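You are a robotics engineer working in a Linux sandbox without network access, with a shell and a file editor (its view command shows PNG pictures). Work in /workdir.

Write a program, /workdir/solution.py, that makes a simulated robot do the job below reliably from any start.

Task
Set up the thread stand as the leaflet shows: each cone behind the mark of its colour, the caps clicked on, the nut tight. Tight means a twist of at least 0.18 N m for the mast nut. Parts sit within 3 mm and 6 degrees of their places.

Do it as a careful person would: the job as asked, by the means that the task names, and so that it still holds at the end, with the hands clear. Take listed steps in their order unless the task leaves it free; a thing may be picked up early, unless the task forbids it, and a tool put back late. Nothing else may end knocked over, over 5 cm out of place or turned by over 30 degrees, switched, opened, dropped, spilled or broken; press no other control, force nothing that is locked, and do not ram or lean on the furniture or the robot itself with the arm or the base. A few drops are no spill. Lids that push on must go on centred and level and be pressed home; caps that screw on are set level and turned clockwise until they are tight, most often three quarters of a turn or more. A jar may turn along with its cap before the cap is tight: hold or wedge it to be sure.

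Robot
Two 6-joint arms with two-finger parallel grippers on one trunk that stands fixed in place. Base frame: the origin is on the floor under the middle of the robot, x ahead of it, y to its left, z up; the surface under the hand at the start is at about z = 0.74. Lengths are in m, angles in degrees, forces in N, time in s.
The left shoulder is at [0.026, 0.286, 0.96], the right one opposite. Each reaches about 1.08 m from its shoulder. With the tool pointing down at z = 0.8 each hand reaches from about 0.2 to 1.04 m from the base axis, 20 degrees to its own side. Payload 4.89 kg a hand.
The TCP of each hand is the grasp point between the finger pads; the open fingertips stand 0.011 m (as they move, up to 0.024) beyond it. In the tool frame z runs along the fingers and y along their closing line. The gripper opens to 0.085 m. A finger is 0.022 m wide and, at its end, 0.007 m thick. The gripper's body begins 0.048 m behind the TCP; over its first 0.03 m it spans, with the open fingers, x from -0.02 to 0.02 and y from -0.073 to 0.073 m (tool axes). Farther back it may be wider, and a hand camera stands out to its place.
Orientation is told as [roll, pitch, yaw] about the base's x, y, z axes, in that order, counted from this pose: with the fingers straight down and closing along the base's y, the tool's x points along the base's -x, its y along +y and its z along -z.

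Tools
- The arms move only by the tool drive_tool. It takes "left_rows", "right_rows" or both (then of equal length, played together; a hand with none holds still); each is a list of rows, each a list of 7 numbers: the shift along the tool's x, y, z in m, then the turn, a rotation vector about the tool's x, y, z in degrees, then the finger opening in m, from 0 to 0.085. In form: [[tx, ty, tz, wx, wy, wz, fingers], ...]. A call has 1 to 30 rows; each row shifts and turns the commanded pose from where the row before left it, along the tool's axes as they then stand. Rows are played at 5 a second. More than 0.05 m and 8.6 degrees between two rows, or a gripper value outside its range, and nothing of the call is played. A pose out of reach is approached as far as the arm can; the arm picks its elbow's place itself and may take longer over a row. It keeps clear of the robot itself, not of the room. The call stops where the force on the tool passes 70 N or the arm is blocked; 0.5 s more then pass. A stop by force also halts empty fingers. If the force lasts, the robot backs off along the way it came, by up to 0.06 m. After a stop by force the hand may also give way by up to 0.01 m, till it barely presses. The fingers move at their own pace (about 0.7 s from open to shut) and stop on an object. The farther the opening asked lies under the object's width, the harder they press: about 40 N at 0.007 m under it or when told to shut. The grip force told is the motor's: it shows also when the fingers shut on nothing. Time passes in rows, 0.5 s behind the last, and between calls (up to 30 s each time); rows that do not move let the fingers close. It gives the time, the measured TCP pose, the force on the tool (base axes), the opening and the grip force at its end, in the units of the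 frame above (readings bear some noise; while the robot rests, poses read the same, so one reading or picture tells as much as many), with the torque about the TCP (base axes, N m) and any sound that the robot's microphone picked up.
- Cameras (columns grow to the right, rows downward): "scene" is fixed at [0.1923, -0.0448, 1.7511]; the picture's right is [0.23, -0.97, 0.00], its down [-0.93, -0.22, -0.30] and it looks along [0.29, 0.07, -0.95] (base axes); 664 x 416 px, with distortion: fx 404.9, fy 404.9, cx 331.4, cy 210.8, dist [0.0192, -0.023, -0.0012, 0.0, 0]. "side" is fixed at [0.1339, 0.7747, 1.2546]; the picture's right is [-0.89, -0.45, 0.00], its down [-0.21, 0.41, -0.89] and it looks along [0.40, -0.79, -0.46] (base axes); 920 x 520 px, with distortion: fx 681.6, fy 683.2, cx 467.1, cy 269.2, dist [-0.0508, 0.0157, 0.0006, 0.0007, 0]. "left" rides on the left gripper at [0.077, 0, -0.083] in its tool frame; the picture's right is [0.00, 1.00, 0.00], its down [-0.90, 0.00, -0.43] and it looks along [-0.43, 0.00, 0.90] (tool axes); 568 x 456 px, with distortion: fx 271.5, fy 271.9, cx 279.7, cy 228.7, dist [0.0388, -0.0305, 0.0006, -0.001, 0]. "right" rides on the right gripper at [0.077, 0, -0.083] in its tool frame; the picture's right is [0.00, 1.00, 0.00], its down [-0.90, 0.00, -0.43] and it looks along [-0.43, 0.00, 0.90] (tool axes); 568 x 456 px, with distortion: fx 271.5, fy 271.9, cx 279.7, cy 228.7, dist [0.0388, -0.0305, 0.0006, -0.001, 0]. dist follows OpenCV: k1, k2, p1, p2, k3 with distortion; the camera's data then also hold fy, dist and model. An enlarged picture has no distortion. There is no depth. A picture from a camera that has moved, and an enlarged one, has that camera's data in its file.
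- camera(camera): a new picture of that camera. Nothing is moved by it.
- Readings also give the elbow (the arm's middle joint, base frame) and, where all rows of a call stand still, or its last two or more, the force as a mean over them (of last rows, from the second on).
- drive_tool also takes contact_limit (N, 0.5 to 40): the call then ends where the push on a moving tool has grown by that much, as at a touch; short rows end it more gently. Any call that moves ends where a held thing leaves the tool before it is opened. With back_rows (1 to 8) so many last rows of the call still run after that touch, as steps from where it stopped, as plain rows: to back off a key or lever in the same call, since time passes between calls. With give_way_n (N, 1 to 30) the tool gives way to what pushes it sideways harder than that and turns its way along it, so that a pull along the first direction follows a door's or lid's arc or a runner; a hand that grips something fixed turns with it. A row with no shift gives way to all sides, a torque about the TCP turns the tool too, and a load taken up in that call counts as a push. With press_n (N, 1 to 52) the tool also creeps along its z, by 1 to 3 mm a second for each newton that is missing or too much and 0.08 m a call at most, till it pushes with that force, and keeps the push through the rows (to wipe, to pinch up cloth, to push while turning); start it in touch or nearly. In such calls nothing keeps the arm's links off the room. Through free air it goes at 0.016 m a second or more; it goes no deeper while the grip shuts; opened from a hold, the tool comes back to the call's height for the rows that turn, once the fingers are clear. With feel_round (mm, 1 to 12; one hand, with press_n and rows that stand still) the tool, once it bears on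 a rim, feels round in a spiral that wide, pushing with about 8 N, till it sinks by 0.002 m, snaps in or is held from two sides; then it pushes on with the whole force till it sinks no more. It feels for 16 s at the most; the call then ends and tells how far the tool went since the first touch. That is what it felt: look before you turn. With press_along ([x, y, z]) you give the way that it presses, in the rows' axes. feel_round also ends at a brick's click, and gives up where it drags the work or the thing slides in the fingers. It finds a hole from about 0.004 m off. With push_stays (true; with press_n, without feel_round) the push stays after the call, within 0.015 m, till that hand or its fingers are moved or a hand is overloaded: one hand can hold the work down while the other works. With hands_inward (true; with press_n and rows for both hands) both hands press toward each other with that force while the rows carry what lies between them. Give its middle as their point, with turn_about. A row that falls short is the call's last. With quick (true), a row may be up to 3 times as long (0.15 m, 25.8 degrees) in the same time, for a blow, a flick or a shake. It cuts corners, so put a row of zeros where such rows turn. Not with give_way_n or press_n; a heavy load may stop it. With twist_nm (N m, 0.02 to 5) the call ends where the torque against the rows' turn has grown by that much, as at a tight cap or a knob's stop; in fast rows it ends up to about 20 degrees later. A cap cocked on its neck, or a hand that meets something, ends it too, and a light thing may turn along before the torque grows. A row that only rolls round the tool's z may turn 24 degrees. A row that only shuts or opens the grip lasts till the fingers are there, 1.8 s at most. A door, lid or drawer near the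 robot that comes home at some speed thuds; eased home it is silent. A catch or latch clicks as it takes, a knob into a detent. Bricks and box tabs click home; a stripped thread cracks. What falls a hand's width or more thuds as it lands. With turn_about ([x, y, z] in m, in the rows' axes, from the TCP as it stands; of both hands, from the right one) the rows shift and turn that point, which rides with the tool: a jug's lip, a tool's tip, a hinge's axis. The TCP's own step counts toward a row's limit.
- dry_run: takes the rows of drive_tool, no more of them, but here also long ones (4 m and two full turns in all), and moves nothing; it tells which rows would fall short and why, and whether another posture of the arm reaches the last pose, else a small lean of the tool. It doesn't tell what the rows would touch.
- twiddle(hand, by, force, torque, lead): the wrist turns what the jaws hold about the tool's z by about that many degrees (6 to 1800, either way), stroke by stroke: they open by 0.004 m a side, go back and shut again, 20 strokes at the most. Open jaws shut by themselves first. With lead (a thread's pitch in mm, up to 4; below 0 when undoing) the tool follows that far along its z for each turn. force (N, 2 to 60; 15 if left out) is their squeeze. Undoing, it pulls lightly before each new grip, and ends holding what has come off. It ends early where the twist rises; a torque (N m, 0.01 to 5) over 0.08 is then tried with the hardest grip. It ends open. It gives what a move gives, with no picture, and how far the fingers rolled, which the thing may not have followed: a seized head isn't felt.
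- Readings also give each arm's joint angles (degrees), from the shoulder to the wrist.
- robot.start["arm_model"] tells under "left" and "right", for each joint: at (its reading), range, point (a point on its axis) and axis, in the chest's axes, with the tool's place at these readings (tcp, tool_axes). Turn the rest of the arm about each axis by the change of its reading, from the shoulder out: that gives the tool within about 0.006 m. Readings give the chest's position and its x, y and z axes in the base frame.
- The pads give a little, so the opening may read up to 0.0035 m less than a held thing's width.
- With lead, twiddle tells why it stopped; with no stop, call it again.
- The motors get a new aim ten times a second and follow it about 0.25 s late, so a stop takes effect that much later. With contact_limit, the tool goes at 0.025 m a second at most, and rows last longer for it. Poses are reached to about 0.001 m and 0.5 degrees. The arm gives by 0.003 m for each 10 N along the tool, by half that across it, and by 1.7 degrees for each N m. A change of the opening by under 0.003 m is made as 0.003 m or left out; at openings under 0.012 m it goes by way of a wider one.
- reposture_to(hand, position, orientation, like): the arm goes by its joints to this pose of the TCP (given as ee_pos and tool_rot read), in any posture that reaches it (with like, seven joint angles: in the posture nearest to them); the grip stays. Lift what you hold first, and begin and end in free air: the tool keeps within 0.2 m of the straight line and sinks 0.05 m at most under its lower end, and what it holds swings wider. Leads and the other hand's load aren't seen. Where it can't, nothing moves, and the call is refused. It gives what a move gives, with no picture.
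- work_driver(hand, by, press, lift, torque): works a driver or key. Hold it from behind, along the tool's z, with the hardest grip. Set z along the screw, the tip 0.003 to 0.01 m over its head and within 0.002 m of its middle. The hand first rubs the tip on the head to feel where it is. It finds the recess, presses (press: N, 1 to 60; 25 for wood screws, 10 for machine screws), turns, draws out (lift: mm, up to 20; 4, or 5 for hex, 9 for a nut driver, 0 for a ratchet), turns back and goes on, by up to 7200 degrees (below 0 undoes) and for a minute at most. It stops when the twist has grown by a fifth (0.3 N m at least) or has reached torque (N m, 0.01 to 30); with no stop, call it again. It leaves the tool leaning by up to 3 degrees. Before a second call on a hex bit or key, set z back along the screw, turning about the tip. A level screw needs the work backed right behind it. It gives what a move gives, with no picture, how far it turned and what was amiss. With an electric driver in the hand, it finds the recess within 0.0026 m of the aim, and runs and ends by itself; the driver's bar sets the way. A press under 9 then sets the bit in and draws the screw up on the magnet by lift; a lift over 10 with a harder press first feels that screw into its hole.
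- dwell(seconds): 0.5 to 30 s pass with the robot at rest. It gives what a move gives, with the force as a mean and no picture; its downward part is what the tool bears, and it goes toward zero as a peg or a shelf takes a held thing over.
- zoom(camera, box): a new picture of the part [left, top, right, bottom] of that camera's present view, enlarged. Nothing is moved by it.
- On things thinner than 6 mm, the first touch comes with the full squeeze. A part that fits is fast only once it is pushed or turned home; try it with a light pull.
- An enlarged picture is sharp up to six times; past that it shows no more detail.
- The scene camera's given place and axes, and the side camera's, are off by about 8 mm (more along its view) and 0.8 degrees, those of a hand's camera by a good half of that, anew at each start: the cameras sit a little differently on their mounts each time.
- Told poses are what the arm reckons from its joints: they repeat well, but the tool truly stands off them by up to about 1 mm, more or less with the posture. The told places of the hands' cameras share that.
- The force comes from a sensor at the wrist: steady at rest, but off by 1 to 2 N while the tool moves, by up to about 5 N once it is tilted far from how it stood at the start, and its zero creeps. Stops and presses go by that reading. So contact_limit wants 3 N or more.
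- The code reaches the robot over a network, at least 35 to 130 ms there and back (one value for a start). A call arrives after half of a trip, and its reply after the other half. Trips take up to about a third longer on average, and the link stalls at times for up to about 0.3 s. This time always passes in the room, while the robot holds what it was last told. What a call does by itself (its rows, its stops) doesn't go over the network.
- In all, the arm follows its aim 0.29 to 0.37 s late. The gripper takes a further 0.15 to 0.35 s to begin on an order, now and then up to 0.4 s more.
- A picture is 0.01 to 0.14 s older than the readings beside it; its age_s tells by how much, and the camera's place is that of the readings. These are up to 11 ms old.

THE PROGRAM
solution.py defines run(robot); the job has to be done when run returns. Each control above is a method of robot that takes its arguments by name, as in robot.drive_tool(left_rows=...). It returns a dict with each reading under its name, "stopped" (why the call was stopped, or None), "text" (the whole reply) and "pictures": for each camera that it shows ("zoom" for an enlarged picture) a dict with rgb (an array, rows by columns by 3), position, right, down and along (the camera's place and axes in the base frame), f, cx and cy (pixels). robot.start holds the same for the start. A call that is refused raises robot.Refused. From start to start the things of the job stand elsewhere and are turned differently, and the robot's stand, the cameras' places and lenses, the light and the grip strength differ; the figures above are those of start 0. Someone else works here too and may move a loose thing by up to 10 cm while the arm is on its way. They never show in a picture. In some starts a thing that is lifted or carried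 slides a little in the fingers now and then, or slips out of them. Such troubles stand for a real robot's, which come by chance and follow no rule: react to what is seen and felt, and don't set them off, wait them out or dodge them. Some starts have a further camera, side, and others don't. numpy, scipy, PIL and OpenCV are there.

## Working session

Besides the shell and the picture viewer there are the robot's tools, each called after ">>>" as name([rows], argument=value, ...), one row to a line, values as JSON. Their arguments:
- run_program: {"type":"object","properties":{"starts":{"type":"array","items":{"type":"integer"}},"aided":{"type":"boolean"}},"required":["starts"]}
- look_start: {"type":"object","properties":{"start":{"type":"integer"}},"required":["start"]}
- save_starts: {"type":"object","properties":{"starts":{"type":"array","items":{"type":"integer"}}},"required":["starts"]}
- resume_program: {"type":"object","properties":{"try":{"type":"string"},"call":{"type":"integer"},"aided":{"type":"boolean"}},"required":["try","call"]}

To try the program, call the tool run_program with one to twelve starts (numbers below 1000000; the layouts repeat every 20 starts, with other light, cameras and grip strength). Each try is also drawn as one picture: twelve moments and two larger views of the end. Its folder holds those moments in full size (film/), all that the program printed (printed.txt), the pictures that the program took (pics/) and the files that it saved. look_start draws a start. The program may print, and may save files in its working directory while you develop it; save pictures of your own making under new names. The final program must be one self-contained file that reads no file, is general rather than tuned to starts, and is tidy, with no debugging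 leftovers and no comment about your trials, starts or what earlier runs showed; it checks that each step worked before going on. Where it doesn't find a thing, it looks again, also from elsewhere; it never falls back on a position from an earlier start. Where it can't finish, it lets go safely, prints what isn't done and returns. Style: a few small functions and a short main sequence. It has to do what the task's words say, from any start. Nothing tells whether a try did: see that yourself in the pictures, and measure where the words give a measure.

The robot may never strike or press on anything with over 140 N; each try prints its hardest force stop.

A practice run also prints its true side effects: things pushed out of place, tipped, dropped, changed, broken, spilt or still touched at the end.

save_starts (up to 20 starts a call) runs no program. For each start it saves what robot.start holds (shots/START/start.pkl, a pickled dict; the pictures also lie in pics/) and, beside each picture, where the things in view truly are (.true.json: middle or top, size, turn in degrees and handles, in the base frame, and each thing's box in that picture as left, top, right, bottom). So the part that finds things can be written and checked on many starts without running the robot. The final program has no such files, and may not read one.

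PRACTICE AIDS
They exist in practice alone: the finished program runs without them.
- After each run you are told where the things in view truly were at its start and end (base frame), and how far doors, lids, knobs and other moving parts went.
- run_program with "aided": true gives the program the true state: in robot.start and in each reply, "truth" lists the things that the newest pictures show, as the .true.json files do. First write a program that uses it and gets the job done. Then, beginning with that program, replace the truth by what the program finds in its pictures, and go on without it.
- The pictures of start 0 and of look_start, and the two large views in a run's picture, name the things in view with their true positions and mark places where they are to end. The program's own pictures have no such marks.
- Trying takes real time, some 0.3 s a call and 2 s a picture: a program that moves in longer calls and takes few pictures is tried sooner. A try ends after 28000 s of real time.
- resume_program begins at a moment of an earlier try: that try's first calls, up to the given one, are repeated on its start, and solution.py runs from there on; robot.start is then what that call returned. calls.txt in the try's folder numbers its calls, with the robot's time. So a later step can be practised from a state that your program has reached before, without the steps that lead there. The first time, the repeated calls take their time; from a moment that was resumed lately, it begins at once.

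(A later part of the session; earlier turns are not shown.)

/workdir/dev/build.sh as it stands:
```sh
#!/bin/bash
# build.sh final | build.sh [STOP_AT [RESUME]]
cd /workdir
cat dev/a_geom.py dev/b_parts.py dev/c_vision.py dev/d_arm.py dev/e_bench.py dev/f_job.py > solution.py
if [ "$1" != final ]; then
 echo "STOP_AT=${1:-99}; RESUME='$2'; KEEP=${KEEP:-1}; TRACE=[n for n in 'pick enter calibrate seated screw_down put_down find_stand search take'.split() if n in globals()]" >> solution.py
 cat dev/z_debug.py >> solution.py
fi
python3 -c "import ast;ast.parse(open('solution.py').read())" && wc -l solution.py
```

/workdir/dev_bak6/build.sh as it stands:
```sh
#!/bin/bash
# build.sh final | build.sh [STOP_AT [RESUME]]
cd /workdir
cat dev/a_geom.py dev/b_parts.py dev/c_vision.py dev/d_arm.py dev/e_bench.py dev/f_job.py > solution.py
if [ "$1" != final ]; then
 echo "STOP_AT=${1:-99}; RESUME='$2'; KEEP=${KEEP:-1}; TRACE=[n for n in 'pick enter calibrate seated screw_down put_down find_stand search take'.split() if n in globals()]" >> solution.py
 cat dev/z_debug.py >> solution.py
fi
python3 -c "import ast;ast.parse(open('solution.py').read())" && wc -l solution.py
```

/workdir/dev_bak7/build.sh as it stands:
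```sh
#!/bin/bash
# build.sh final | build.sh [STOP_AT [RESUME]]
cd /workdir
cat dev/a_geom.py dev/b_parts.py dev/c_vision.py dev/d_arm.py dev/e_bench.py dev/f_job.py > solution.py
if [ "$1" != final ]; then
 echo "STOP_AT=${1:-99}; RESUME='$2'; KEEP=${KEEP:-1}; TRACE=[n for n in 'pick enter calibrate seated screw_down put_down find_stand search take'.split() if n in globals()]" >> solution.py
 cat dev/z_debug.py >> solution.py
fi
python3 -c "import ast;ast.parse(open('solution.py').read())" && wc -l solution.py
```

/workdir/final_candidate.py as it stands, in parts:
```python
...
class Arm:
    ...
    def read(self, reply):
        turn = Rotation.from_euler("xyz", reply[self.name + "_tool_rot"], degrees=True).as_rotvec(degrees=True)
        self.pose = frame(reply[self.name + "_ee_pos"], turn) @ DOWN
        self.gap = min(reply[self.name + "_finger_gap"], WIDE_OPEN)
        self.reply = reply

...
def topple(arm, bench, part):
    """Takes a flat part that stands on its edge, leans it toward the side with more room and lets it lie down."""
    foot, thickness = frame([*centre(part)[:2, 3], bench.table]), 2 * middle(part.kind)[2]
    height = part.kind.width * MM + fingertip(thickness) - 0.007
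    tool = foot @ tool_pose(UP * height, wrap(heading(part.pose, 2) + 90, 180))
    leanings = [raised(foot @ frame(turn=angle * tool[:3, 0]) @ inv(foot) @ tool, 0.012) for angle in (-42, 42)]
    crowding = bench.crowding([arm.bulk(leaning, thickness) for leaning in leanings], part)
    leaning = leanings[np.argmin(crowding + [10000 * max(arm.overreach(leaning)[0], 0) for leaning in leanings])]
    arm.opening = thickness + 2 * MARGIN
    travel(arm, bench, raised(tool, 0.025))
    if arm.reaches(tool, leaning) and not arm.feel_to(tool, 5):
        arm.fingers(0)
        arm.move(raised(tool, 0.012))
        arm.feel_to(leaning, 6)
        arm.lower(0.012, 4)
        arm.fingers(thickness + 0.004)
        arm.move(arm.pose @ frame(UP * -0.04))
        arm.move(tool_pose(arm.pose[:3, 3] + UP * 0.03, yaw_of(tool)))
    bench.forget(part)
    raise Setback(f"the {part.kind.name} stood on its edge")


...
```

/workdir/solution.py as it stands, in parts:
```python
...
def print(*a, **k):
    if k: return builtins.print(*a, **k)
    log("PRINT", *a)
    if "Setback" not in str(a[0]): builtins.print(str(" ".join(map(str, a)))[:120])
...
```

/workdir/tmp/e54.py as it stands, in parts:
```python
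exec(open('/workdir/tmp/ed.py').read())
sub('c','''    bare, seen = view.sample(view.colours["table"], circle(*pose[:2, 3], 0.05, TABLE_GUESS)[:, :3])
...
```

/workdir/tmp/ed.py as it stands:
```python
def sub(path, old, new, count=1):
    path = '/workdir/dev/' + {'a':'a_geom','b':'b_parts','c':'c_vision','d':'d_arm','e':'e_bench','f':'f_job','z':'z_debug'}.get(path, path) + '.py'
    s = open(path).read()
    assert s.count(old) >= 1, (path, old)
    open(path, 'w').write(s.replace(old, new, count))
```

```bash
cd /workdir; cat > tmp/e.py <<'EOF'
exec(open('/workdir/tmp/ed.py').read())
sub('f', '"""Takes a flat part that stands on its edge, leans it toward the side with more room and lets it lie down."""', '"""Takes the bar when it stands on its edge, leans it toward the side with more room and lets it lie down."""')
EOF
python3 tmp/e.py; dev/build.sh final; awk 'length>120{print FILENAME": "FNR}' solution.py; python3 -m pyflakes solution.py 2>&1 | head; python3 - <<'EOF'
import ast,re
src=open('/workdir/solution.py').read()
t=ast.parse(src)
names=set()
for n in ast.walk(t):
    if isinstance(n,(ast.FunctionDef,ast.ClassDef)): names.add(n.name)
for n in t.body:
    if isinstance(n,ast.Assign):
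        for x in ast.walk(n):
            if isinstance(x,ast.Name) and isinstance(x.ctx,ast.Store): names.add(x.id)
    if isinstance(n,(ast.Import,ast.ImportFrom)):
        for a in n.names: names.add((a.asname or a.name).split('.')[0])
for nm in sorted(names):
    if len(re.findall(r'\b'+nm+r'\b',src))<2: print('unused',nm)
EOF
grep -n "print(\|open(\|truth\|pickle" solution.py; diff <(cat final_candidate.py) solution.py | wc -l
```

```text
1853 solution.py
python3.13: No module named pyflakes
unused run
1833:            print("Setback:", setback)
1853:    print("; ".join(undone + bench.doubtful) or "The thread stand is set up.")
174
```

```bash
cd /workdir; cat dev/c_vision.py
```

```text
# ---------------------------------------------------------------- pictures

class View:
    """A picture of the camera that sits at `mount` on the tool; `blockers` are (solids, pose) pairs in its way."""

    def __init__(self, picture, tool, mount, mount_error=np.eye(4), blockers=()):
        self.rgb = picture["rgb"]
        self.size = np.array(self.rgb.shape[1::-1])
        self.focal = np.array([picture["f"], picture.get("fy", picture["f"])])
        self.centre = np.array([picture["cx"], picture["cy"]]) - 0.5
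        self.dist = np.array(picture.get("dist", np.zeros(5)), float)
        self.told = frame(carry(tool, mount))
        axes = np.array([picture["right"], picture["down"], picture["along"]]).T
        self.told[:3, :3] = Rotation.from_matrix(axes).as_matrix()
        self.pose = self.told @ mount_error
        self.tool, self.blockers = tool, list(blockers)

    @property
    def eye(self):
        return self.pose[:3, 3]

    def pixels(self, in_camera):
        depth = np.maximum(in_camera[..., 2], 0.005)
        x, y = in_camera[..., 0] / depth, in_camera[..., 1] / depth
        r = np.minimum(x * x + y * y, 2.2)
        k1, k2, p1, p2, _ = self.dist
        scale = 1 + k1 * r + k2 * r * r + 2 * p1 * y + 2 * p2 * x
        return np.stack([x * scale + p2 * r, y * scale + p1 * r], -1) * self.focal + self.centre

    def project(self, points):
        return self.pixels(carry(inv(self.pose), points))

    def hit(self, pixels, z):
        """Where the pixels' rays meet the level plane at z."""
        flat = (np.reshape(pixels, (-1, 1, 2)) - self.centre) / self.focal
        flat = cv2.undistortPoints(flat, np.eye(3), self.dist)[:, 0]
        rays = np.c_[flat, np.ones(len(flat))] @ self.pose[:3, :3].T
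        return self.eye + rays * (z - self.eye[2]) / np.minimum(rays[:, 2:], -1e-3)

    def inside(self, pixels, margin=0):
        return ((pixels >= margin) & (pixels <= self.size - 1 - margin)).all(-1)

    def silhouette(self, solids, pose, blank=()):
        mask = np.zeros(self.rgb.shape[:2], np.uint8)
        shapes = [(carry(inv(self.pose) @ pose, solid.corners()), solid not in blank) for solid in solids]
        for points, filled in sorted(shapes, key=lambda shape: -np.linalg.norm(shape[0].mean(0))):
            if points[:, 2].min() > 0.02:
                cv2.fillConvexPoly(mask, cv2.convexHull(np.int32(self.pixels(points) * 8)), int(filled), shift=3)
        return mask

    def patch(self, kind, pose):
        """Where the part would show its colour; the rod's bright shank mirrors the table only while it stands."""
        return self.silhouette(kind.solids, pose, () if kind is ROD and tilt(pose) > 30 else kind.blank)

    @cached_property
    def clear(self):
        """The pixels that no blocker covers."""
        covered = sum(self.silhouette(*blocker) for blocker in self.blockers)
        return cv2.dilate(covered, np.ones((9, 9), np.uint8)) == 0

    @cached_property
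    def glare(self):
        return cv2.GaussianBlur(self.rgb, (0, 0), 0.8).min(2) > 247

    @cached_property
    def tones(self):
        """Log brightness, red over green and green over blue, each against the bare table near by."""
        log = np.log(cv2.GaussianBlur(np.float32(self.rgb), (0, 0), 0.8) + 8)
        tones = np.dstack([log.mean(2), log[..., 0] - log[..., 1], log[..., 1] - log[..., 2]])
        small = tones[::4, ::4]
        pixels = np.stack(np.mgrid[:self.size[1]:4, :self.size[0]:4][::-1], -1)
        spots = self.hit(pixels, TABLE_GUESS).reshape(small.shape)
        brownish = (small[..., 1:].sum(2) > 0.08) & (small[..., 0] > 4.2)
        likely = brownish & (np.abs(spots[..., 0] - 0.58) < 0.26) & (np.abs(spots[..., 1]) < 0.6)
        table = usual = np.median(small[likely] if likely.sum() > 200 else small.reshape(-1, 3), axis=0)
        for slack in (1.3, 1, 1):
            alike = (np.abs(small - table) < slack * np.array([0.22, 0.05, 0.05])).all(2)
            bare = np.float32(alike & ~self.glare[::4, ::4])[..., None]
            blurred = cv2.GaussianBlur(np.dstack([small * bare, bare]), (0, 0), 7)
            table = (blurred[..., :3] + 0.003 * usual) / (blurred[..., 3:] + 0.003)
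        return tones - cv2.resize(table, tuple(map(int, self.size)))

    @cached_property
    def colours(self):
        light, red, yellow = np.moveaxis(self.tones, -1, 0)
        warm = red + yellow
        plain = (np.abs(red + 0.1) < 0.2) & (np.abs(yellow + 0.13) < 0.22)
        masks = dict(white=plain & (light > -0.06) & (warm - 0.25 * np.minimum(light, 0.3) < -0.14) | self.glare,
                     dark=plain & ((light < -0.05) & (warm < -0.15) | (light < -0.33) & (warm < -0.02)),
                     red=(red > 0.33) & (yellow < 0.15),
                     orange=(yellow > 0.13) & (red > -0.03) & (red < 0.5) & (warm > 0.22),
                     wood=(yellow > 0.06) & (np.abs(red) < 0.2),
                     table=(np.abs(light) < 0.25) & (np.abs(red) < 0.07) & (np.abs(yellow) < 0.06) & ~self.glare,
                     yellow=(yellow > 0.25) & (red > -0.25) & (red < 0.1),
                     green=(red < -0.27) & (yellow > 0.03),
                     teal=(red < -0.35) & (yellow < 0.03) & (yellow > -0.32),
                     blue=(red < -0.25) & (yellow < -0.33))
        masks["grey"] = masks["white"] | masks["dark"]
        masks["mark"] = np.any([masks[colour] for colour in THREAD_COLOURS], axis=0)
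        return {name: mask & self.clear for name, mask in masks.items()}

    def sample(self, mask, points):
        """The mask's value at the points, and whether they are in sight."""
        pixels = np.round(self.project(points)).astype(int)
        u, v = np.moveaxis(np.clip(pixels, 0, self.size - 1), -1, 0)
        seen = self.inside(pixels) & self.clear[v, u]
        return mask[v, u] & seen, seen

    def shows(self, kind, pose):
        return self.sample(self.clear, carry(pose, corners(kind.solids)))[1].mean() > 0.9

    def blobs(self, colour, least=8, within=True):
        """The pixels of each patch of that colour."""
        _, labels, stats, _ = cv2.connectedComponentsWithStats(np.uint8(self.colours[colour] & within))
        return [np.argwhere(labels[y:y + h, x:x + w] == i)[:, ::-1] + (x, y)
                for i, (x, y, w, h, area) in enumerate(stats) if i and area >= least]


# ---------------------------------------------------------------- finding things by colour

def agreement(views, probes, poses):
    """For each pose, how well its probes (colour, points, weight) land on their colours."""
    score = 0
    for colour, points, weight in probes:
        spots = points @ poses[:, :3, :3].transpose(0, 2, 1) + poses[:, None, :3, 3]
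        hits, seen = np.sum([view.sample(view.colours[colour], spots) for view in views], axis=(0, 3))
        score = score + weight * hits / np.maximum(seen, 0.8 * len(points))
    return score


def slide(views, probes, pose, span, swing=0):
    """(score, pose): the best pose within `span` and `swing` degrees of the given one, on its level."""
    for shrink in (1, 1 / 3, 1 / 9):
        steps = np.linspace(-1, 1, 7) * shrink
        spins = [turned(pose, UP * angle) for angle in (steps * swing if swing else [0])]
        poses = np.repeat(spins, 49, axis=0)
        offsets = np.tile(list(itertools.product(steps, steps)), (len(spins), 1))
        poses[:, :2, 3] += offsets * span
        scores = agreement(views, probes, poses)
        best = np.argmax(scores - 1e-3 * np.linalg.norm(offsets, axis=1))
        pose = poses[best]
    return scores[best], pose


def best_of(views, probes, poses, span, swing):
    """(score, pose): the likeliest of the poses, refined."""
    seeds = np.argsort(-agreement(views, probes, np.array(poses)))[:4]
    return max((slide(views, probes, poses[i], span, swing) for i in seeds), key=lambda found: found[0])


def outline_probes(view, kind, pose, height):
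    """Probes within and just round the outline that the part would show; None if it would be out of sight."""
    body = view.patch(kind, pose)
    thin, thick = (cv2.getStructuringElement(cv2.MORPH_ELLIPSE, (n, n)) for n in (3, 9))
    probes = []
    for mask, weight in ((cv2.erode(body, thin), 1), (cv2.dilate(body, thick) - cv2.dilate(body, thin), -1)):
        pixels = cv2.findNonZero(mask)
        if pixels is None:
            return None
        pixels = pixels[np.random.default_rng(0).integers(len(pixels), size=120)]
        probes.append((kind.colour, carry(inv(pose), view.hit(pixels, height)), weight))
    return probes


def long_axis(points):
    """Heading along which the points spread most."""
    along = np.linalg.eigh(np.cov(points[:, :2].T))[1][:, 1]
    return np.degrees(np.arctan2(along[1], along[0]))


def size_ratio(view, kind, pose, blob):
    return len(blob) / max(view.silhouette(kind.solids, pose).sum(), 1)


def spot(view, kind, floor, least=0.76):
    """(score, pose) of each part of that kind that stands upright on the level `floor` in a wide picture."""
    found, height = [], floor + middle(kind)[2]
    for blob in view.blobs(kind.colour):
        spots = view.hit(blob, height)
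        pose = frame([*spots.mean(0)[:2], floor], UP * (long_axis(spots) if kind.period else 0))
        if not in_work_area(pose) or not 0.35 < size_ratio(view, kind, pose, blob) < 2.2:
            continue
        for span in (0.02, 0.008, 0.003):
            probes = outline_probes(view, kind, pose, height)
            score, pose = slide([view], probes, pose, span, span * 400 if kind.period else 0) if probes else (0, pose)
        if score > least and view.shows(kind, pose):
            found.append((score, pose))
    return found


def attitudes(kind, along):
    """For each tilt at which a dropped part may rest, its turns about its middle; `along` is a likely heading."""
    for lean in (0, kind.lying - 20, kind.lying, kind.lying + 18, 180) if kind.lying else range(0, 91, 15):
        swings = range(0, 360, 15 if kind.period or lean % 180 else 360)
        yield [frame(turn=UP * (along + swing)) @ frame(turn=(0, lean, 0)) @ frame(-middle(kind), UP * spin)
               for swing in swings for spin in ((0, 90) if kind.period else (0,))]


def overlay(view, kind, pose, blob, within):
    """(overlap, pose): the pose moved on its level until the part's patch lies on the blob."""
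    height = hub(kind, pose)[2, 3]
    spot, miss = view.hit(blob.mean(0), height)[0], hub(kind, pose)[:3, 3]
    for _ in range(3):
        pose = shifted(pose, spot - miss)
        patch = view.patch(kind, pose) & within
        area, *sums = map(cv2.moments(patch, True).get, ("m00", "m10", "m01"))
        miss = view.hit(np.array(sums) / area, height)[0] if area else spot
    common = patch[blob[:, 1], blob[:, 0]].sum()
    return common / (len(blob) + area - common), pose


def distinct(finds, count):
    """The best few (score, pose) pairs that are turned well apart."""
    kept = []
    for score, pose in sorted(finds, key=lambda found: -found[0]):
        if all(angle_between(pose, other) > 60 for _, other in kept):
            kept.append((score, pose))
    return kept[:count]


def spot_tumbled(view, kind, floor_at, known):
    """For each patch of the part's colour that the known things don't explain, the likeliest (overlap, pose) pairs."""
    covered = sum(view.silhouette(*thing) for thing in known)
    within = view.clear & (cv2.dilate(covered, np.ones((3, 3), np.uint8)) == 0)
    for blob in view.blobs(kind.colour, 30, within):
        floor = floor_at(view.hit(blob.mean(0), TABLE_GUESS + 0.02)[0])
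        spots = view.hit(blob, floor + 0.01)
        place = frame([*spots.mean(0)[:2], floor])
        borne = floor > TABLE_GUESS + SLAB_TOP * MM / 2 or on_table(view, place, 0.3)
        if in_work_area(place) and borne and 0.2 < size_ratio(view, kind, place, blob) < 6:
            groups = [[overlay(view, kind, stood(kind, pose, floor), blob, within) for pose in poses]
                      for poses in attitudes(kind, long_axis(spots))]
            likely = sorted((found for group in groups for found in distinct(group, 4)), key=lambda found: -found[0])
            score, pose = likely[0]
            if score > 0.45 and view.shows(kind, pose) and within[view.patch(kind, pose) > 0].mean() > 0.42:
                yield [found for found in likely if found[0] > 0.6 * score]


def spot_bores(view, region, level):
    """The pixels, within the region, of dark round holes in white faces that lie about on that level."""
    grey = cv2.GaussianBlur(np.float32(view.rgb).mean(2), (0, 0), 1)
    for pixel in np.argwhere((grey == cv2.erode(grey, np.ones((7, 7)))) & region & view.clear)[:, ::-1]:
        x, y, z = view.hit(pixel, level)[0]
        face = np.vstack([circle(x, y, radius * MM, z, 16)[:, :3] for radius in (7, 9)])
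        u, v = np.clip(np.int32(view.project(face) + 0.5), 0, view.size - 1).T
        even = grey[v, u].min() > max(0.75 * grey[v, u].max(), 1.35 * grey[pixel[1], pixel[0]])
        if even and view.colours["white"][v, u].mean() > 0.6:
            yield pixel


def spot_perched(view, stand, leaflet):
    """For each holder that has fallen on the stand, white on white, the (score, pose) pairs that its bore allows."""
    top = 2 * middle(HOLDER)
    speckled = view.silhouette(STAND_SPECKS, stand) + view.silhouette(LEAFLET, leaflet @ LEAFLET_LEAN)
    region = view.silhouette([Box(350, 120, 40, 70)], stand) > speckled
    perches = [(base, 0, 0) for base in (23, SLAB_TOP, SOCKET_TOP)]
    perches += [(21, lean, swing + 2 * lean) for lean in (15, 30) for swing in range(0, 360, 60)]
    for pixel in spot_bores(view, region, stand[2, 3] + 23 * MM + top[2]):
        yield [(0.7, frame(view.hit(pixel, stand[2, 3] + base * MM + top[2])[0], UP * swing) @
                frame(turn=(0, lean, 0)) @ frame(-top)) for base, lean, swing in perches]


def on_table(view, pose, least):
    """Whether bare table shows on that share of a circle round the place."""
    return view.sample(view.colours["table"], circle(*pose[:2, 3], 0.05, TABLE_GUESS)[:, :3])[0].mean() > least


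def in_work_area(pose):
    return 0.2 < pose[0, 3] < 1.0 and abs(pose[1, 3]) < 0.68


def slab_points(xs, ys):
    return MM * np.array([(x, y, SLAB_TOP) for x in xs for y in ys])


SLAB_RIMS = ([slab_points([x], range(-32, 33, 8)) for x in (-152, 152)] +
             [slab_points(range(-140, 141, 20), [y]) for y in (-36, 36)])


def stand_gone(view, stand):
    """Whether bare table shows where a rim of the slab should be."""
    samples = [view.sample(view.colours["table"], carry(stand, rim)) for rim in SLAB_RIMS]
    return any(bare.sum() > max(4, 0.6 * seen.sum()) for bare, seen in samples)


def stand_probes(colours=("mark",) * 4):
    prints = [(colour, slab_points(x + np.arange(-16, 17, 8), MARK_Y + np.array([-4, 0, 4])), 0.15)
              for colour, x in zip(colours, PIN_X)]
    gaps = slab_points([x + d for x in PIN_X for d in (-25, 25)] + [0], MARK_Y + np.array([-4, 4]))
    bare = slab_points([-154, -87, -20, 20, 87, 154], [-18, 36])
    return prints + [("white", gaps, 0.25), ("white", bare, 0.15)]


def stand_hunches(view, floor):
    """The poses of the stand that any two patches of the marks' colours suggest."""
    blobs = [blob for colour in THREAD_COLOURS for blob in view.blobs(colour, 20)]
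    spots = [view.hit(blob, floor + SLAB_TOP * MM) for blob in blobs]
    marks = [points.mean(0) for points in spots if 0.005 < np.linalg.norm(points.std(0)) < 0.018]
    for (a, b), (xa, xb) in itertools.product(itertools.permutations(marks, 2), itertools.combinations(PIN_X, 2)):
        if abs(np.linalg.norm(b - a) - (xb - xa) * MM) < 0.014:
            pose = frame([*(a + b)[:2] / 2, floor], UP * np.degrees(np.arctan2(*(b - a)[1::-1])))
            yield pose @ frame([-(xa + xb) / 2 * MM, -MARK_Y * MM, 0])


def spot_stand_near(view, stand):
    """(score, pose) of the empty stand in a view that may be off by a few centimetres."""
    near = [pose for pose in stand_hunches(view, stand[2, 3])
            if apart(pose, stand) < 0.035 and angle_between(pose, stand) < 12]
    return best_of([view], stand_probes(), [stand] + near, 0.009, 2)


def spot_stand(views, floor):
    """(score, pose) of the empty stand that suits the views best; its white slab tells which way it faces."""
    hunches = [(view, list(stand_hunches(view, floor))) for view in views]
    stands = [best_of([view], stand_probes(), poses, 0.009, 2)[1] for view, poses in hunches if poses]
    scores = [np.mean(sorted(spot_stand_near(view, stand)[0] for view in views)[-3:]) for stand in stands]
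    return max(zip(scores, stands), key=lambda found: found[0], default=(0, None))


def spot_moved_stand(view, stand, colours):
    """(score, pose) of the stand within 12 cm of where it stood."""
    shifts = np.array([frame([x * MM, y * MM, 0]) for x in range(-120, 121, 12) for y in range(-120, 121, 8)])
    poses = stand @ shifts[:, None] @ np.array([frame(turn=UP * yaw) for yaw in range(-36, 37, 4)])
    probes = stand_probes(colours) + [("table", rim, -0.5) for rim in SLAB_RIMS]
    return best_of([view], probes, poses.reshape(-1, 4, 4), 0.009, 2)


def mark_colours(views, stand):
    """The colour of the mark before each pin."""
    marks = [carry(stand, slab_points(x + np.arange(-14, 15, 4), [MARK_Y])) for x in PIN_X]
    votes = [[sum(view.sample(view.colours[colour], mark)[0].sum() for view in views) for colour in THREAD_COLOURS]
             for mark in marks]
    order = max(itertools.permutations(range(4)), key=lambda order: sum(votes[i][c] for i, c in enumerate(order)))
    return [THREAD_COLOURS[c] for c in order]


def spot_leaflet(views, floor):
    """(score, pose) of the big white sheet that leans behind the parts."""
    def on_leaflet(ys, zs):
        return carry(LEAFLET_LEAN, [(0, y, z) for y in ys for z in zs])

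    half, across, up = LEAFLET[0].half[1], np.linspace(-0.2, 0.2, 15), np.linspace(0.01, 0.2, 7)
    within = np.vstack([on_leaflet(across, [0.006, 0.012, 0.1, 0.19]), on_leaflet([0.008 - half, half - 0.008], up)])
    beside = np.vstack([[(-0.012, y, 0) for y in across], on_leaflet([-0.012 - half, half + 0.012], up)])
    probes = [("white", within, 1), ("white", beside, -1)]
    poses = [frame([x, y, floor], UP * yaw) for x in np.arange(0.5, 1.0, 0.02)
             for y in np.arange(-0.4, 0.41, 0.04) for yaw in range(-40, 41, 8)]
    return best_of(views, probes, poses, 0.03, 6)


# ---------------------------------------------------------------- measuring things by their edges

def visible_edges(view, kind, pose, others):
    """The part's edge points and tangents (in its own frame) that the view should show."""
    edges = np.vstack([shape.edges(carry(inv(pose), view.eye)) for shape in kind.solids + kind.lines])
    edges = edges[view.inside(view.project(carry(pose, edges[:, :3])), 4)]
    for solids, place in [(kind.solids, pose), *view.blockers, *others] if kind.solids else []:
        edges = edges[~hidden(carry(pose, edges[:, :3]), view.eye, solids, place)]
    return edges


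def exposed(view, kind, pose, others):
    """The share of the part's edges that the other things leave in sight."""
    return len(visible_edges(view, kind, pose, others)) / max(len(visible_edges(view, kind, pose, ())), 1)


def edge_pixels(view, edges, pose):
    """Where the edge points fall in the picture, their normals there, and how many pixels a millimetre spans."""
    points = carry(pose, edges[:, :3])
    pixels = view.project(points)
    normals = unit(view.project(points + 1e-4 * edges[:, 3:] @ pose[:3, :3].T) - pixels)[:, ::-1] * (-1, 1)
    return pixels, normals, MM * view.focal[0] / np.linalg.norm(points.mean(0) - view.eye)


def contrast(view, pixels, normals, blur):
    """How sharply the picture changes along the normals, at the given blur."""
    image = cv2.GaussianBlur(np.sqrt(np.float32(view.rgb) + 4), (0, 0), blur)
    ahead, behind = (cv2.remap(image, np.float32(pixels + side * blur / 2 * normals), None, cv2.INTER_LINEAR,
                               borderMode=cv2.BORDER_REPLICATE) for side in (1, -1))
    return np.linalg.norm(ahead - behind, axis=2)


def match_edges(view, edges, pose, reach):
    """Pairs edge points with the picture's edges within `reach` mm: points, pixels, normals and reach in pixels."""
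    pixels, normals, scale = edge_pixels(view, edges, pose)
    reach = max(2.0, reach * scale)
    steps = np.linspace(-1.1, 1.1, 23) * reach
    slope = contrast(view, pixels + normals * steps[:, None, None], normals, np.clip(reach / 8, 0.9, 3))
    before, here, after = slope[:-2], slope[1:-1], slope[2:]
    peaks = (here >= before) & (here > after) & (here > 0.09)
    merit = np.sqrt(here) * np.exp(-(steps[1:-1, None] / reach) ** 2) * peaks
    best = merit.argmax(0), np.arange(len(pixels))
    bend = np.minimum(before[best] - 2 * here[best] + after[best], -1e-6)
    offsets = steps[1 + best[0]] + 0.1 * reach * (before[best] - after[best]) / (2 * bend)
    found = merit[best] > 0
    return edges[found, :3], (pixels + normals * offsets[:, None])[found], normals[found], reach


def weights(view, kind, pose, pixels, normals):
    """Edges within the part's outline or in glare count little: they may not show."""
    u, v = np.clip(np.int32(pixels + normals * np.array([-5, 5])[:, None, None]), 0, view.size - 1).T
    inner = view.silhouette(kind.solids, pose)[v, u].all(1)
    return np.where(inner | (view.rgb[v, u] > 240).all((1, 2)), 0.2, 1)


def slopes(measure, change):
    return np.stack([(measure(change + step) - measure(change)) / 0.01 for step in np.eye(6) * 0.01], -1)


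def rough_change(view, edges, pose_at, change, scatter, blur):
    """Of the change of pose and others scattered round it, the one that lays the edges on the most contrast."""
    pixels, normals, scale = edge_pixels(view, edges, pose_at(change))
    trials = np.vstack([np.zeros(6), scatter])
    moves = np.moveaxis(slopes(lambda at: view.project(carry(pose_at(at), edges[:, :3])), change) @ trials.T, -1, 0)
    merit = np.sqrt(contrast(view, pixels + moves, normals, max(blur * scale, 1))).mean(1)
    return change + trials[np.argmax(merit * (1 - 0.004 * ((change + trials) ** 2).sum(1)))]


def fine_change(view, matches, pose_at, change):
    """The change of pose that best draws matched edges together, and by how much of the reach each still misses."""
    points, pixels, normals, reach = matches

    def misses(at):
        return ((view.project(carry(pose_at(at), points)) - pixels) * normals).sum(1) / reach

    slope = slopes(misses, change)
    for _ in range(4):
        miss = misses(change)
        weighted = slope.T * (600 / len(miss) / (1 + (3 * miss) ** 2) ** 2)
        change = change - np.linalg.solve(weighted @ slope + np.eye(6), weighted @ miss + change)
    return change, misses(change)


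def fit(view, kind, guess, spread, others=(), pivot=None):
    """The part's pose by its edges, and the share of them that match.

    `spread` is the doubt in the guess (mm, degrees) along and about the axes of the frame `pivot`, or else its own."""
    pivot = guess if pivot is None else pivot
    on_pivot = inv(pivot) @ guess

    def pose_at(change):
        return pivot @ frame(change[:3] * spread[:3] * MM, change[3:] * spread[3:]) @ on_pivot

    change, draw = np.zeros(6), np.random.default_rng(0)
    for width, blur in ((1.2, 0.7), (0.4, 0.4)):
        edges = visible_edges(view, kind, pose_at(change), others)
        if len(edges) < 16:
            return guess, 0
        change = rough_change(view, edges, pose_at, change, draw.normal(0, width, (900, 6)), blur)
    edges = visible_edges(view, kind, pose_at(change), others)
    for reach in (1.6, 1.2, 0.8, 0.5, 0.4):
        matches = match_edges(view, edges, pose_at(change), reach) if len(edges) else [[]]
        if len(matches[0]) < 12:
            return guess, 0
        change, misses = fine_change(view, matches, pose_at, change)
    pose = pose_at(change)
    matched = weights(view, kind, pose, *matches[1:3])[np.abs(misses) < 0.7]
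    return pose, matched.sum() / weights(view, kind, pose, *edge_pixels(view, edges, pose)[:2]).sum()


def solve_mount(views, stands, pads):
    """The camera's mount error and the stand's pose that explain where each view alone put the stand and the pads."""
    on_pins = MM * np.array([(x, PIN_Y, z) for x in PIN_X for z in (SLAB_TOP, 90)])
    on_stand = np.vstack([slab_points(PIN_X, [MARK_Y]), on_pins])
    on_pads = corners([Box(22, 90, -20, 5)])[:8 if pads else 0]
    seen = [view.project(np.vstack([carry(stand, on_stand), carry(pad, on_pads)]))
            for view, stand, pad in zip(views, stands, pads or stands)]
    start = frame([*stands[0][:2, 3], TABLE_GUESS], UP * heading(stands[0]))
    doubt = np.array([5, 5, 5, 0.6, 0.6, 0.6, 30, 30, 0.25, 10])

    def unpack(x):
        return frame(x[:3] * MM, x[3:6]), start @ frame(x[6:9] * MM, UP * x[9])

    def misses(x):
        error, stand = unpack(x)
        points = [carry(inv(view.told @ error), np.vstack([carry(stand, on_stand), carry(view.tool, on_pads)]))
                  for view in views]
        return np.concatenate([(view.pixels(here) - pixels)[view.inside(pixels)].ravel()
                               for view, here, pixels in zip(views, points, seen)])

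    return unpack(least_squares(lambda x: np.r_[misses(x), x / doubt], np.zeros(10), loss="soft_l1", f_scale=0.5).x)


def calibration(views, stands):
    """Mount error, stand and the share of its edges that match, from views of it with the fingers wide open."""
    stands = [fit(view, STAND, stand, (3, 3, 5, 0.8, 0.8, 1))[0] for view, stand in zip(views, stands)]
    pads = None
    for _ in range(3):
        error, stand = solve_mount(views, stands, pads)
        for view in views:
            view.pose = view.told @ error
        stands = [fit(view, STAND, stand, (1, 1, 1, 0.3, 0.3, 0.4))[0] for view in views]
        pads = [fit(view, OPEN_PADS, view.tool, (1, 1, 1, 0.2, 0.2, 0.2))[0] for view in views]
    error, stand = solve_mount(views, stands, pads)
    for view in views:
        view.pose = view.told @ error
    return error, stand, np.median([fit(view, STAND, stand, (0.1, 0.1, 0.1, 0.02, 0.02, 0.05))[1] for view in views])
```

```bash
cd /workdir; cat dev/e_bench.py; cat dev/b_parts.py
```

```text
# ---------------------------------------------------------------- what is where

Part = namedtuple("Part", "kind pose score doubt")
LOOSE_KINDS = [*CONES.values(), CUSHION, HOLDER, CAP, RACK, BAR, NUT]
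RACK_SPACE = [Box(110, 56, 0, 24), Box(86, 22, 0, 120)]
ELBOW_ROOM, STAND_MATCH = 16 * MM, 0.75
FOOTPRINT = np.vstack([circle(0, 0, radius, 0.005)[:, :3] for radius in np.arange(0.005, 0.06, 0.01)])
FUNNEL = np.vstack([circle(0, 0, radius, radius / 2 - 0.025, 90)[:, :3] for radius in np.arange(0.06, 0.2, 0.015)])


def centre(part):
    return hub(part.kind, part.pose)


def among(part, parts):
    return any(other is part for other in parts)


def clash(a, b):
    """Whether two finds would take up the same room."""
    return distance(a.kind.solids, a.pose, carry(b.pose, skin(b.kind.solids))).min() < -3.5 * MM


class Bench:
    """All that is known of the table: the stand, the leaflet, the loose parts and those fitted so far."""

    def __init__(self):
        self.table, self.stand, self.leaflet, self.colours = TABLE_GUESS, None, None, None
        self.loose, self.fitted, self.places, self.doubtful = [], [], [], []
        self.surveys = 0
        self.begin_step()

    def begin_step(self):
        self.stray = None  # the kind that may have tumbled
        self.fitter = None  # the arm that has led the step's part to its mate
        self.misses = 0  # how often the part has missed its mate in this grip
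        self.visits, self.grips = [], []  # the tries to take the part: (arm, place) pairs and the tool's poses

    def on_stand(self):
        return [(kind.solids, self.stand @ seat) for kind, seat in self.fitted]

    def fixtures(self, *stand_solids):
        return self.on_stand() + [(stand_solids, self.stand), (LEAFLET, self.leaflet @ LEAFLET_LEAN)]

    def stand_near(self, pose):
        """The stand and those of its parts that could hide something at that pose."""
        return [(STAND.solids, self.stand)] + [thing for thing in self.on_stand() if apart(thing[1], pose) < 0.1]

    def spaces(self, parts):
        return [(RACK_SPACE if part.kind is RACK else part.kind.solids, part.pose) for part in parts]

    def top(self):
        """The height that a carried thing has to clear."""
        tops = [carry(pose, corners(solids))[:, 2].max() for solids, pose in self.on_stand()]
        return max([self.table + PIN_TOP * MM] + tops)

    def crowding(self, clouds, *but, room=ELBOW_ROOM):
        """For each cloud of points, how badly it intrudes on the room round other things (square millimetres)."""
        things = self.spaces(part for part in self.loose if not among(part, but)) + self.fixtures(*STAND.solids, SLAB)
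        points, owners = np.vstack(clouds), np.repeat(np.arange(len(clouds)), [len(cloud) for cloud in clouds])
        total = np.zeros(len(clouds))
        for solids, pose in things:
            bounds = carry(pose, corners(solids))
            near = np.flatnonzero(points[:, 2] < bounds[:, 2].max() + room)
            for axis in (0, 1):
                near = near[np.abs(points[near, axis] - bounds[:, axis].mean()) < np.ptp(bounds[:, axis]) + room]
            for group in [[solid] for solid in solids] if pose is self.stand else [solids]:
                worst = np.zeros(len(clouds))
                np.maximum.at(worst, owners[near], room - distance(group, pose, points[near]))
                total += (worst / MM) ** 2
        return total

    def touching(self, clouds, *but):
        """For each cloud of points, about how many millimetres it reaches into other things."""
        return np.sqrt(self.crowding(clouds, *but, room=1.5 * MM))

    def taken(self, view, kind, pose):
        """Whether a find is really a drawing on the leaflet, a piece of the stand or a piece of a cone."""
        cones = [part for part in self.loose if part.kind in CONES.values() and kind not in CONES.values()]
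        covers = self.spaces(cones) + self.fixtures(SLAB)
        return any(view.sample(view.silhouette(*cover), pose[:3, 3] + UP * 0.005)[0] for cover in covers)

    def gone(self, view, part):
        """Whether the view shows that the part's colour has left its place."""
        probes = outline_probes(view, part.kind, part.pose, centre(part)[2, 3])
        if probes is None or not view.inside(view.project(carry(part.pose, corners(part.kind.solids)))).all():
            return False
        spots = carry(part.pose, probes[0][1])
        bare, seen = view.sample(view.colours["table"], spots)
        return seen.mean() > 0.7 and bare.sum() > 0.6 * seen.sum()

    def sight_stand(self, view, guess, least=STAND_MATCH):
        """Takes the stand's pose from its edges near the guess, and tells whether enough of them match."""
        fitted = [(kind.solids, guess @ seat) for kind, seat in self.fitted]
        stand, share = fit(view, STAND, guess, (2, 2, 0.3, 0.02, 0.02, 1), fitted)
        if share > least:
            self.stand = stand
        return share > least

    def follow_stand(self, view):
        """Looks for the stand round its last place, and tells whether it was found."""
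        score, stand = spot_moved_stand(view, self.stand, self.colours)
        return score > 0.45 and self.sight_stand(view, stand)

    def strays(self, view):
        """For each part of the stray kind in a wide picture, the (score, pose) pairs of how it may stand or lie."""
        if self.stray is None:
            return []
        lookalikes = dict(white=[SLAB], grey=[SLAB], dark=[]).get(self.stray.colour, MARKS)
        known = self.spaces(part for part in self.loose if part.kind is not self.stray)
        known += self.fixtures(*STAND.solids, *lookalikes) + [(LEAFLET_FRINGE, self.leaflet @ LEAFLET_LEAN)]
        finds = spot_tumbled(view, self.stray, self.floor_at, known)
        perched = list(spot_perched(view, self.stand, self.leaflet)) if self.stray is HOLDER else []
        return [likely for likely in finds if self.credible(view, *likely[0])] + perched

    def over_slab(self, point):
        return (np.abs(carry(inv(self.stand), point)) < SLAB.half)[:2].all()

    def floor_at(self, point):
        """The height of what a part would rest on there: the slab or the table."""
        return self.table + self.over_slab(point) * SLAB_TOP * MM

    def in_order(self, pose):
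        """Whether a part at that pose stands upright on the table."""
        return upright(pose) and not self.over_slab(pose[:3, 3])

    def credible(self, view, score, pose):
        """No find lies within a fitted part; one far from all else may be the floor and has to match well."""
        body = carry(pose, skin(self.stray.solids))
        free = all(distance(*fitted, body).min() > -7 * MM for fitted in self.on_stand())
        near = np.linalg.norm(self.places - pose[:3, 3], axis=1).min() < 0.14
        return free and (near or score > 0.78 and on_table(view, pose, 0.65))

    def note(self, view, kind, score, pose):
        """Keeps a find, unless the same part has been seen better."""
        part = Part(kind, pose, score, apart(pose, view.pose) + 0.3 * view.eye[2])
        rivals = [other for other in self.loose
                  if other.kind is kind and (apart(centre(other), centre(part)) < 0.024 or clash(other, part))]
        if all(part.doubt - part.score < other.doubt - other.score for other in rivals):
            self.forget(*rivals)
            self.loose.append(part)

    def observe(self, view):
        """Brings the loose parts and the stand up to date with a wide picture."""
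        if stand_gone(view, self.stand):
            self.follow_stand(view)
        self.loose = [part._replace(doubt=part.doubt + 0.02) for part in self.loose if not self.gone(view, part)]
        for kind in LOOSE_KINDS:
            for score, pose in spot(view, kind, self.table):
                if not self.taken(view, kind, pose):
                    self.note(view, kind, score, pose)
        for likely in self.strays(view):
            self.note(view, self.stray, *likely[0])

    def forget(self, *parts):
        self.loose = [other for other in self.loose if not among(other, parts)]

    def pin_down(self, part, *earlier):
        """Keeps a part that was measured from near, in place of earlier finds of it and of all that it rules out."""
        self.forget(*earlier, *(other for other in self.loose if other.kind is not RACK and clash(part, other)))
        self.loose.append(part)
        return part

    def free_places(self, arms):
        """The roomiest places near the hands that lie well within the arms' reach."""
        tools = [tool_pose(place + UP * 0.1) for place in self.places]
        strain = np.array([max(arm.overreach(tool)[0] for arm in arms) for tool in tools])
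        way = np.array([min(apart(arm.pose, tool) for arm in arms) for tool in tools])
        near, around = (self.crowding([place + points for place in self.places]) for points in (FOOTPRINT, FUNNEL))
        return self.places[np.argsort(30 * near + around + 20000 * np.maximum(strain + 0.08, 0) + 100 * way)[:8]]


def park(arm):
    aside = tool_pose([0.42, arm.side * 0.48, 1.1])
    if np.abs(arm.pose - aside).max() > 0.02:
        arm.rise(1.05)
        arm.opening = arm.opening if arm.kind else WIDE_OPEN
        arm.move(aside)


def overview(arm, bench):
    """Wide pictures of the arm's side of the table and of its middle, from other places each time."""
    views, shift = [], 0.04 * np.sin(bench.surveys * np.array([2.1, 1.3, 0]))
    for x, y, lean in ((0.42, 0.33, 10), (0.62, 0.32, 0), (0.8, 0.34, 0), (0.62, 0, 0), (0.45, 0, 0)):
        arm.move(tool_pose(shift + (x, arm.side * y, 1.1), 0, lean))
        views.append(arm.look())
    return views


def calibrate(arm, stand):
    """Learns how the camera sits on the hand from five views of the stand; gives the stand's pose and the views."""
    views = []
    for yaw, lean in ((0, 0), (-80, 0), (-40, 22), (40, 22), (80, 0)):
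        target = carry(stand, [0, 0, SLAB_TOP * MM])
        tool = turned(tool_pose((0, 0, 0), yaw), lean * np.cross(unit((target - arm.shoulder) * (1, 1, 0)), UP))
        sight = carry(tool, [-0.3, 0, 0.95])
        arm.move(arm.pulled_in(shifted(tool, target + sight * 0.29 / sight[2] - carry(tool, arm.mount[:3, 3]))))
        views.append(arm.look())
    error, stand, share = calibration(views, [spot_stand_near(view, stand)[1] for view in views])
    if share < STAND_MATCH or np.linalg.norm(error[:3, 3]) > 0.025 or np.linalg.norm(turn_of(error)) > 2.5:
        raise Setback("the views of the stand disagree")
    arm.mount_error = error
    return stand, views


def grid_within(points, z):
    """Places that are surely on the table, since things stand on all sides of them."""
    (near, right, _), (far, left, _) = np.min(points, axis=0), np.max(points, axis=0)
    return np.array([(x, y, z) for x in np.linspace(near + 0.06, far - 0.05, 14) for y in np.linspace(right, left, 30)])


def get_bearings(arms, bench, attempt):
    """Surveys the table with both hands and calibrates their cameras."""
    overviews, close_views, heights, bench.surveys = [], [], [], attempt
    for arm in arms:
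        park(arm)
    for arm in arms:
        views = overview(arm, bench)
        score, stand = spot_stand(views, TABLE_GUESS)
        if score < 0.45:
            raise Setback("the stand was not found")
        bench.stand, close = calibrate(arm, stand)
        park(arm)
        for view in views:
            view.pose = view.told @ arm.mount_error
        overviews, close_views, heights = overviews + views, close, heights + [bench.stand[2, 3]]
    bench.table = np.mean(heights)
    bench.colours = mark_colours(close_views, bench.stand)
    bench.leaflet = spot_leaflet(overviews, bench.table)[1]
    for view in overviews:
        bench.observe(view)
    inland = [part.pose for part in bench.loose if any(on_table(view, part.pose, 0.65) for view in overviews)]
    bench.places = grid_within([pose[:3, 3] for pose in [bench.stand] + inland], bench.table)


def search(arms, bench, kind):
    """Looks the table over again with both hands, also for parts of that kind that have tumbled."""
    bench.stray, bench.surveys = kind, bench.surveys + 1
    for arm in arms:
        park(arm)
    for arm in arms:
        for view in overview(arm, bench):
            bench.observe(view)
        park(arm)


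def find_stand(arm, bench):
    """Looks down from several sides for a stand that has been moved."""
    for x, y in ((0.07, 0), (0.07, -0.12), (0.07, 0.12), (-0.03, 0), (0.17, 0)):
        arm.rise(1.1)
        arm.move(arm.pulled_in(tool_pose([bench.stand[0, 3] + x, bench.stand[1, 3] + y, 1.1])))
        if bench.follow_stand(arm.look()):
            return
    raise Setback("the stand has been moved and was not found")


# ---------------------------------------------------------------- the parts, the stand and the gripper

class Kind(NamedTuple):
    name: str
    colour: str
    solids: list  # the body, standing on the origin
    lines: list  # holes and prints that show as edges
    period: float = 0  # the turn that maps it onto itself; 0 if it is round
    width: float = 0  # across the grip
    tips: float = 0  # height of the fingertips on it
    squeeze: float = 0  # how far the opening lies under the width
    lying: float = 0  # its tilt when it lies on its side; 0 if it is flat and both its faces are alike
    waist: float = 0  # height of the grip on it when it has tumbled
    blank: list = ()  # those of its solids that lack its colour


TABLE_GUESS = 0.74
SLAB_TOP, SOCKET_TOP, PIN_TOP = 14, 35, 122
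PIN_X, PIN_Y, MARK_Y = (-122, -52, 52, 122), 8, -32
THREAD_COLOURS = ("yellow", "green", "red", "blue")

SLAB = Box(320, 88, 0, SLAB_TOP)
PINS = [Round(3, 3, SLAB_TOP, PIN_TOP - 0.9, x, PIN_Y) for x in PIN_X]
STAND_SPECKS = [Round(5, 5, SLAB_TOP, PIN_TOP + 2, x, PIN_Y) for x in PIN_X] + [Box(11, 8, 32, SOCKET_TOP, 0, PIN_Y)]
PIN_TOPS = [ring(2.1, PIN_TOP, x, PIN_Y) for x in PIN_X]
MARKS = [Box(39.4, 14.5, SLAB_TOP, SLAB_TOP, x, MARK_Y) for x in PIN_X]
TUBE_ENDS = [Round(26.5, 26.5, 0, 5), Round(15.1, 15.1, 78.5, 85)]
ROD_SHANK, SHANK_END = [Box(13.8, 9.8, 0, 89)], [Box(13.6, 9.6, 0, 0)] * 4

STAND = Kind("stand", "white", PINS + [Box(23.8, 19.9, SLAB_TOP, SOCKET_TOP, 0, PIN_Y)],
             MARKS + PIN_TOPS + [Box(14.7, 10.7, SOCKET_TOP, SOCKET_TOP, 0, PIN_Y)], period=360)
CUSHION = Kind("cushion", "dark", [Round(27, 27, 0, 8.4), Round(27, 26.4, 8.4, 9)], [ring(4.6, 9), ring(3.5, 7.9)],
               width=54, tips=2, squeeze=10, waist=6)
HOLDER = Kind("holder", "white", [Round(17.4, 15.2, 0, 22.5), Round(13, 13, 22.5, 35.2), Round(13, 12.3, 35.2, 36)],
              [ring(4.3, 36), ring(3.3, 35), ring(4.3, 0)], width=26, tips=24, squeeze=9, lying=95.6, waist=15)
CONES = {colour: Kind(colour + " cone", colour, TUBE_ENDS + [Round(26.4, 18.5, 5, 78.5)], [ring(10.5, 85)],
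                      width=42.5, tips=53, squeeze=7.5, lying=96.2, waist=48, blank=TUBE_ENDS)
         for colour in THREAD_COLOURS}
CAP = Kind("cap", "dark",
           [Round(17, 17, 0, 2), Round(17, 16.4, 2, 2.6), Round(9, 9, 2.6, 17.1), Round(9, 8.2, 17.1, 17.9)],
           [ring(9, 14.4), ring(3.5, 0)], width=18, tips=4.5, squeeze=18, lying=118, waist=1.3)
FOOT = Kind("mast foot", "teal", [Box(13.8, 9.8, 0, 75), Box(21.8, 17.8, 75, 101.8)],
            SHANK_END + [Box(14.8, 10.8, 101.5, 101.5)], period=180, width=18, tips=82, squeeze=18, lying=87, waist=48)
ROD = Kind("mast rod", "grey",
           ROD_SHANK + [Box(21.8, 17.8, 89, 93.8), Box(13.8, 9.8, 93.8, 102.8), Round(2.9, 2.9, 102.8, 115.2)],
           SHANK_END + [ring(2.1, 116)],
           period=180, width=18, tips=80, squeeze=18, lying=87.5, waist=48, blank=ROD_SHANK)
BAR = Kind("guide bar", "orange", [Box(267.6, 19.8, 0, 10)],
           [Box(14.9, 10.9, 10, 10)] + [Box(8.1, 8.1, 10, 10, x) for x in PIN_X],
           period=180, width=20, tips=1.5, squeeze=20, waist=6)
NUT = Kind("nut", "red",
           [Round(8.4, 9, 0, 0.6), Round(9, 9, 0.6, 4), Round(12.5, 13.1, 4, 4.6), Round(13.1, 13.1, 4.6, 14.5)],
           [ring(12.6, 15), ring(4.2, 15), ring(3.3, 14.1), ring(4.1, 0), ring(3.2, 0.9)],
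           width=26, tips=4.5, squeeze=7, lying=90, waist=9)

# What the parts go onto or into, each with its top at the origin.
PIN_END = Kind("pin", "", [Round(3, 3, SLAB_TOP - PIN_TOP, -0.9)], [ring(2.1, 0)])
SOCKET = Kind("socket", "", [Box(23.8, 19.9, -21, 0)], [Box(14.7, 10.7, 0, 0)], period=180)
FOOT_HEAD = Kind("foot's head", "", [Box(21.8, 17.8, -27, -0.2)], [Box(14.8, 10.8, -0.5, -0.5)], period=180)
SPIGOT = Kind("spigot", "", [Box(21.8, 17.8, -14, -9.2), Box(13.8, 9.8, -9.2, -0.2), Round(2.9, 2.9, -0.2, 12.2)],
              [ring(2.1, 13)], period=180)
STUD = Kind("stud", "", [Round(2.9, 2.9, -13, -0.8), Box(267.6, 19.8, -22, -12)],
            [ring(2.1, 0), Box(14.9, 10.9, -12, -12)], period=180)

RACK = Kind("rack", "wood", [Box(110, 56, 0, 24)], [], period=180)
RACK_FLOOR, RACK_HOLE = 4, 30
LEAFLET = [Box(60, 420, 0, 297, 30), Box(60, 420, 30, 230, 90), Box(55, 420, 60, 160, 147)]
LEAFLET_LEAN, LEAFLET_FRINGE = frame(turn=(0, 30, 0)), [Box(24, 460, -5, 315)]

PAD_EDGES = np.array([((-11, 42.7, -22), (-11, 42.7, 4)), ((-8, 43.15, 11), (8, 43.15, 11)),
                      ((11, 44, 6.8), (11, 48.5, 6.8)), ((11, 44.5, -27.1), (11, 49, -27.1)),
                      ((11, 44.05, -23), (11, 44.05, 5)), ((11, 50.3, -23), (11, 50.3, 3))])
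OPEN_PADS = Kind("pads", "dark", [], [Stroke(*edge * (1, side, 1)) for side in (-1, 1) for edge in PAD_EDGES])
FINGER_LINKS = (22, 7, 38, 0, 3.5), (22, 7, 45, 6, 10), (28, 32, 60, 42, 16)
HAND_BODY = [Round(40, 40, -200, -95), Round(62, 62, -320, -190), Box(70, 30, -130, -86, 65),
             Box(24, 36, -125, -79, -46)]
PALM, WRIST = 47 * MM, 242 * MM
WRIST_JOINT = [Round(60, 60, -60, 60)]
JOINT_SKIN = skin(WRIST_JOINT)


def fingertip(opening):
    """How far the fingertips stand beyond the TCP: they swing on a 57 mm link."""
    return np.sqrt(0.05715 ** 2 - (opening / 2 - 0.0051) ** 2) - 0.0322


def gripper(opening):
    """The gripper's solids in the tool frame."""
    tip, half = fingertip(opening) / MM, opening / 2 / MM
    fingers = [Box(length, width, tip - back, tip - front, 0, side * (half + offset)) for side in (-1, 1)
               for length, width, back, front, offset in FINGER_LINKS]
    return fingers + [Box(39, 2 * max(half + 32, 67), -100, tip - 58)] + HAND_BODY


@lru_cache
def gripper_skin(opening):
    return skin(gripper(opening))


def middle(kind):
    return (corners(kind.solids).min(0) + corners(kind.solids).max(0)) / 2


def hub(kind, pose):
    """The pose moved to the part's middle."""
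    return pose @ frame(middle(kind))


def lowest(kind, pose):
    return carry(pose, corners(kind.solids))[:, 2].min()


def stood(kind, pose, floor):
    """The pose at the height where the part touches the level `floor`."""
    return raised(pose, floor - lowest(kind, pose))
```

```bash
cd /workdir; ls runs | sed 's/.*_start//' | sort -n | uniq | tr '\n' ' '; cp -r dev dev_bak8; cp solution.py cand_051.py
```

```text
0 20 21 23 26 28 30 32 33 35 36 37 39 41 42 43 44 45 46 47 48 49 50 51 52 53 54 55 56 57 58 59 60 61 62 63 64 65 66 67 68 69 70 71 72 73 74 75 76 77 78 79 80 81 82 83 84 85 86 87 88 89 91 93 95 97 101 102 105 107 108 110 114 117 118 121 123 126 127 131 133 139 144 145 147 148 149 152 156 159 165 170 180 184 186 187 188 189 191 192 193 195 197 199 
```

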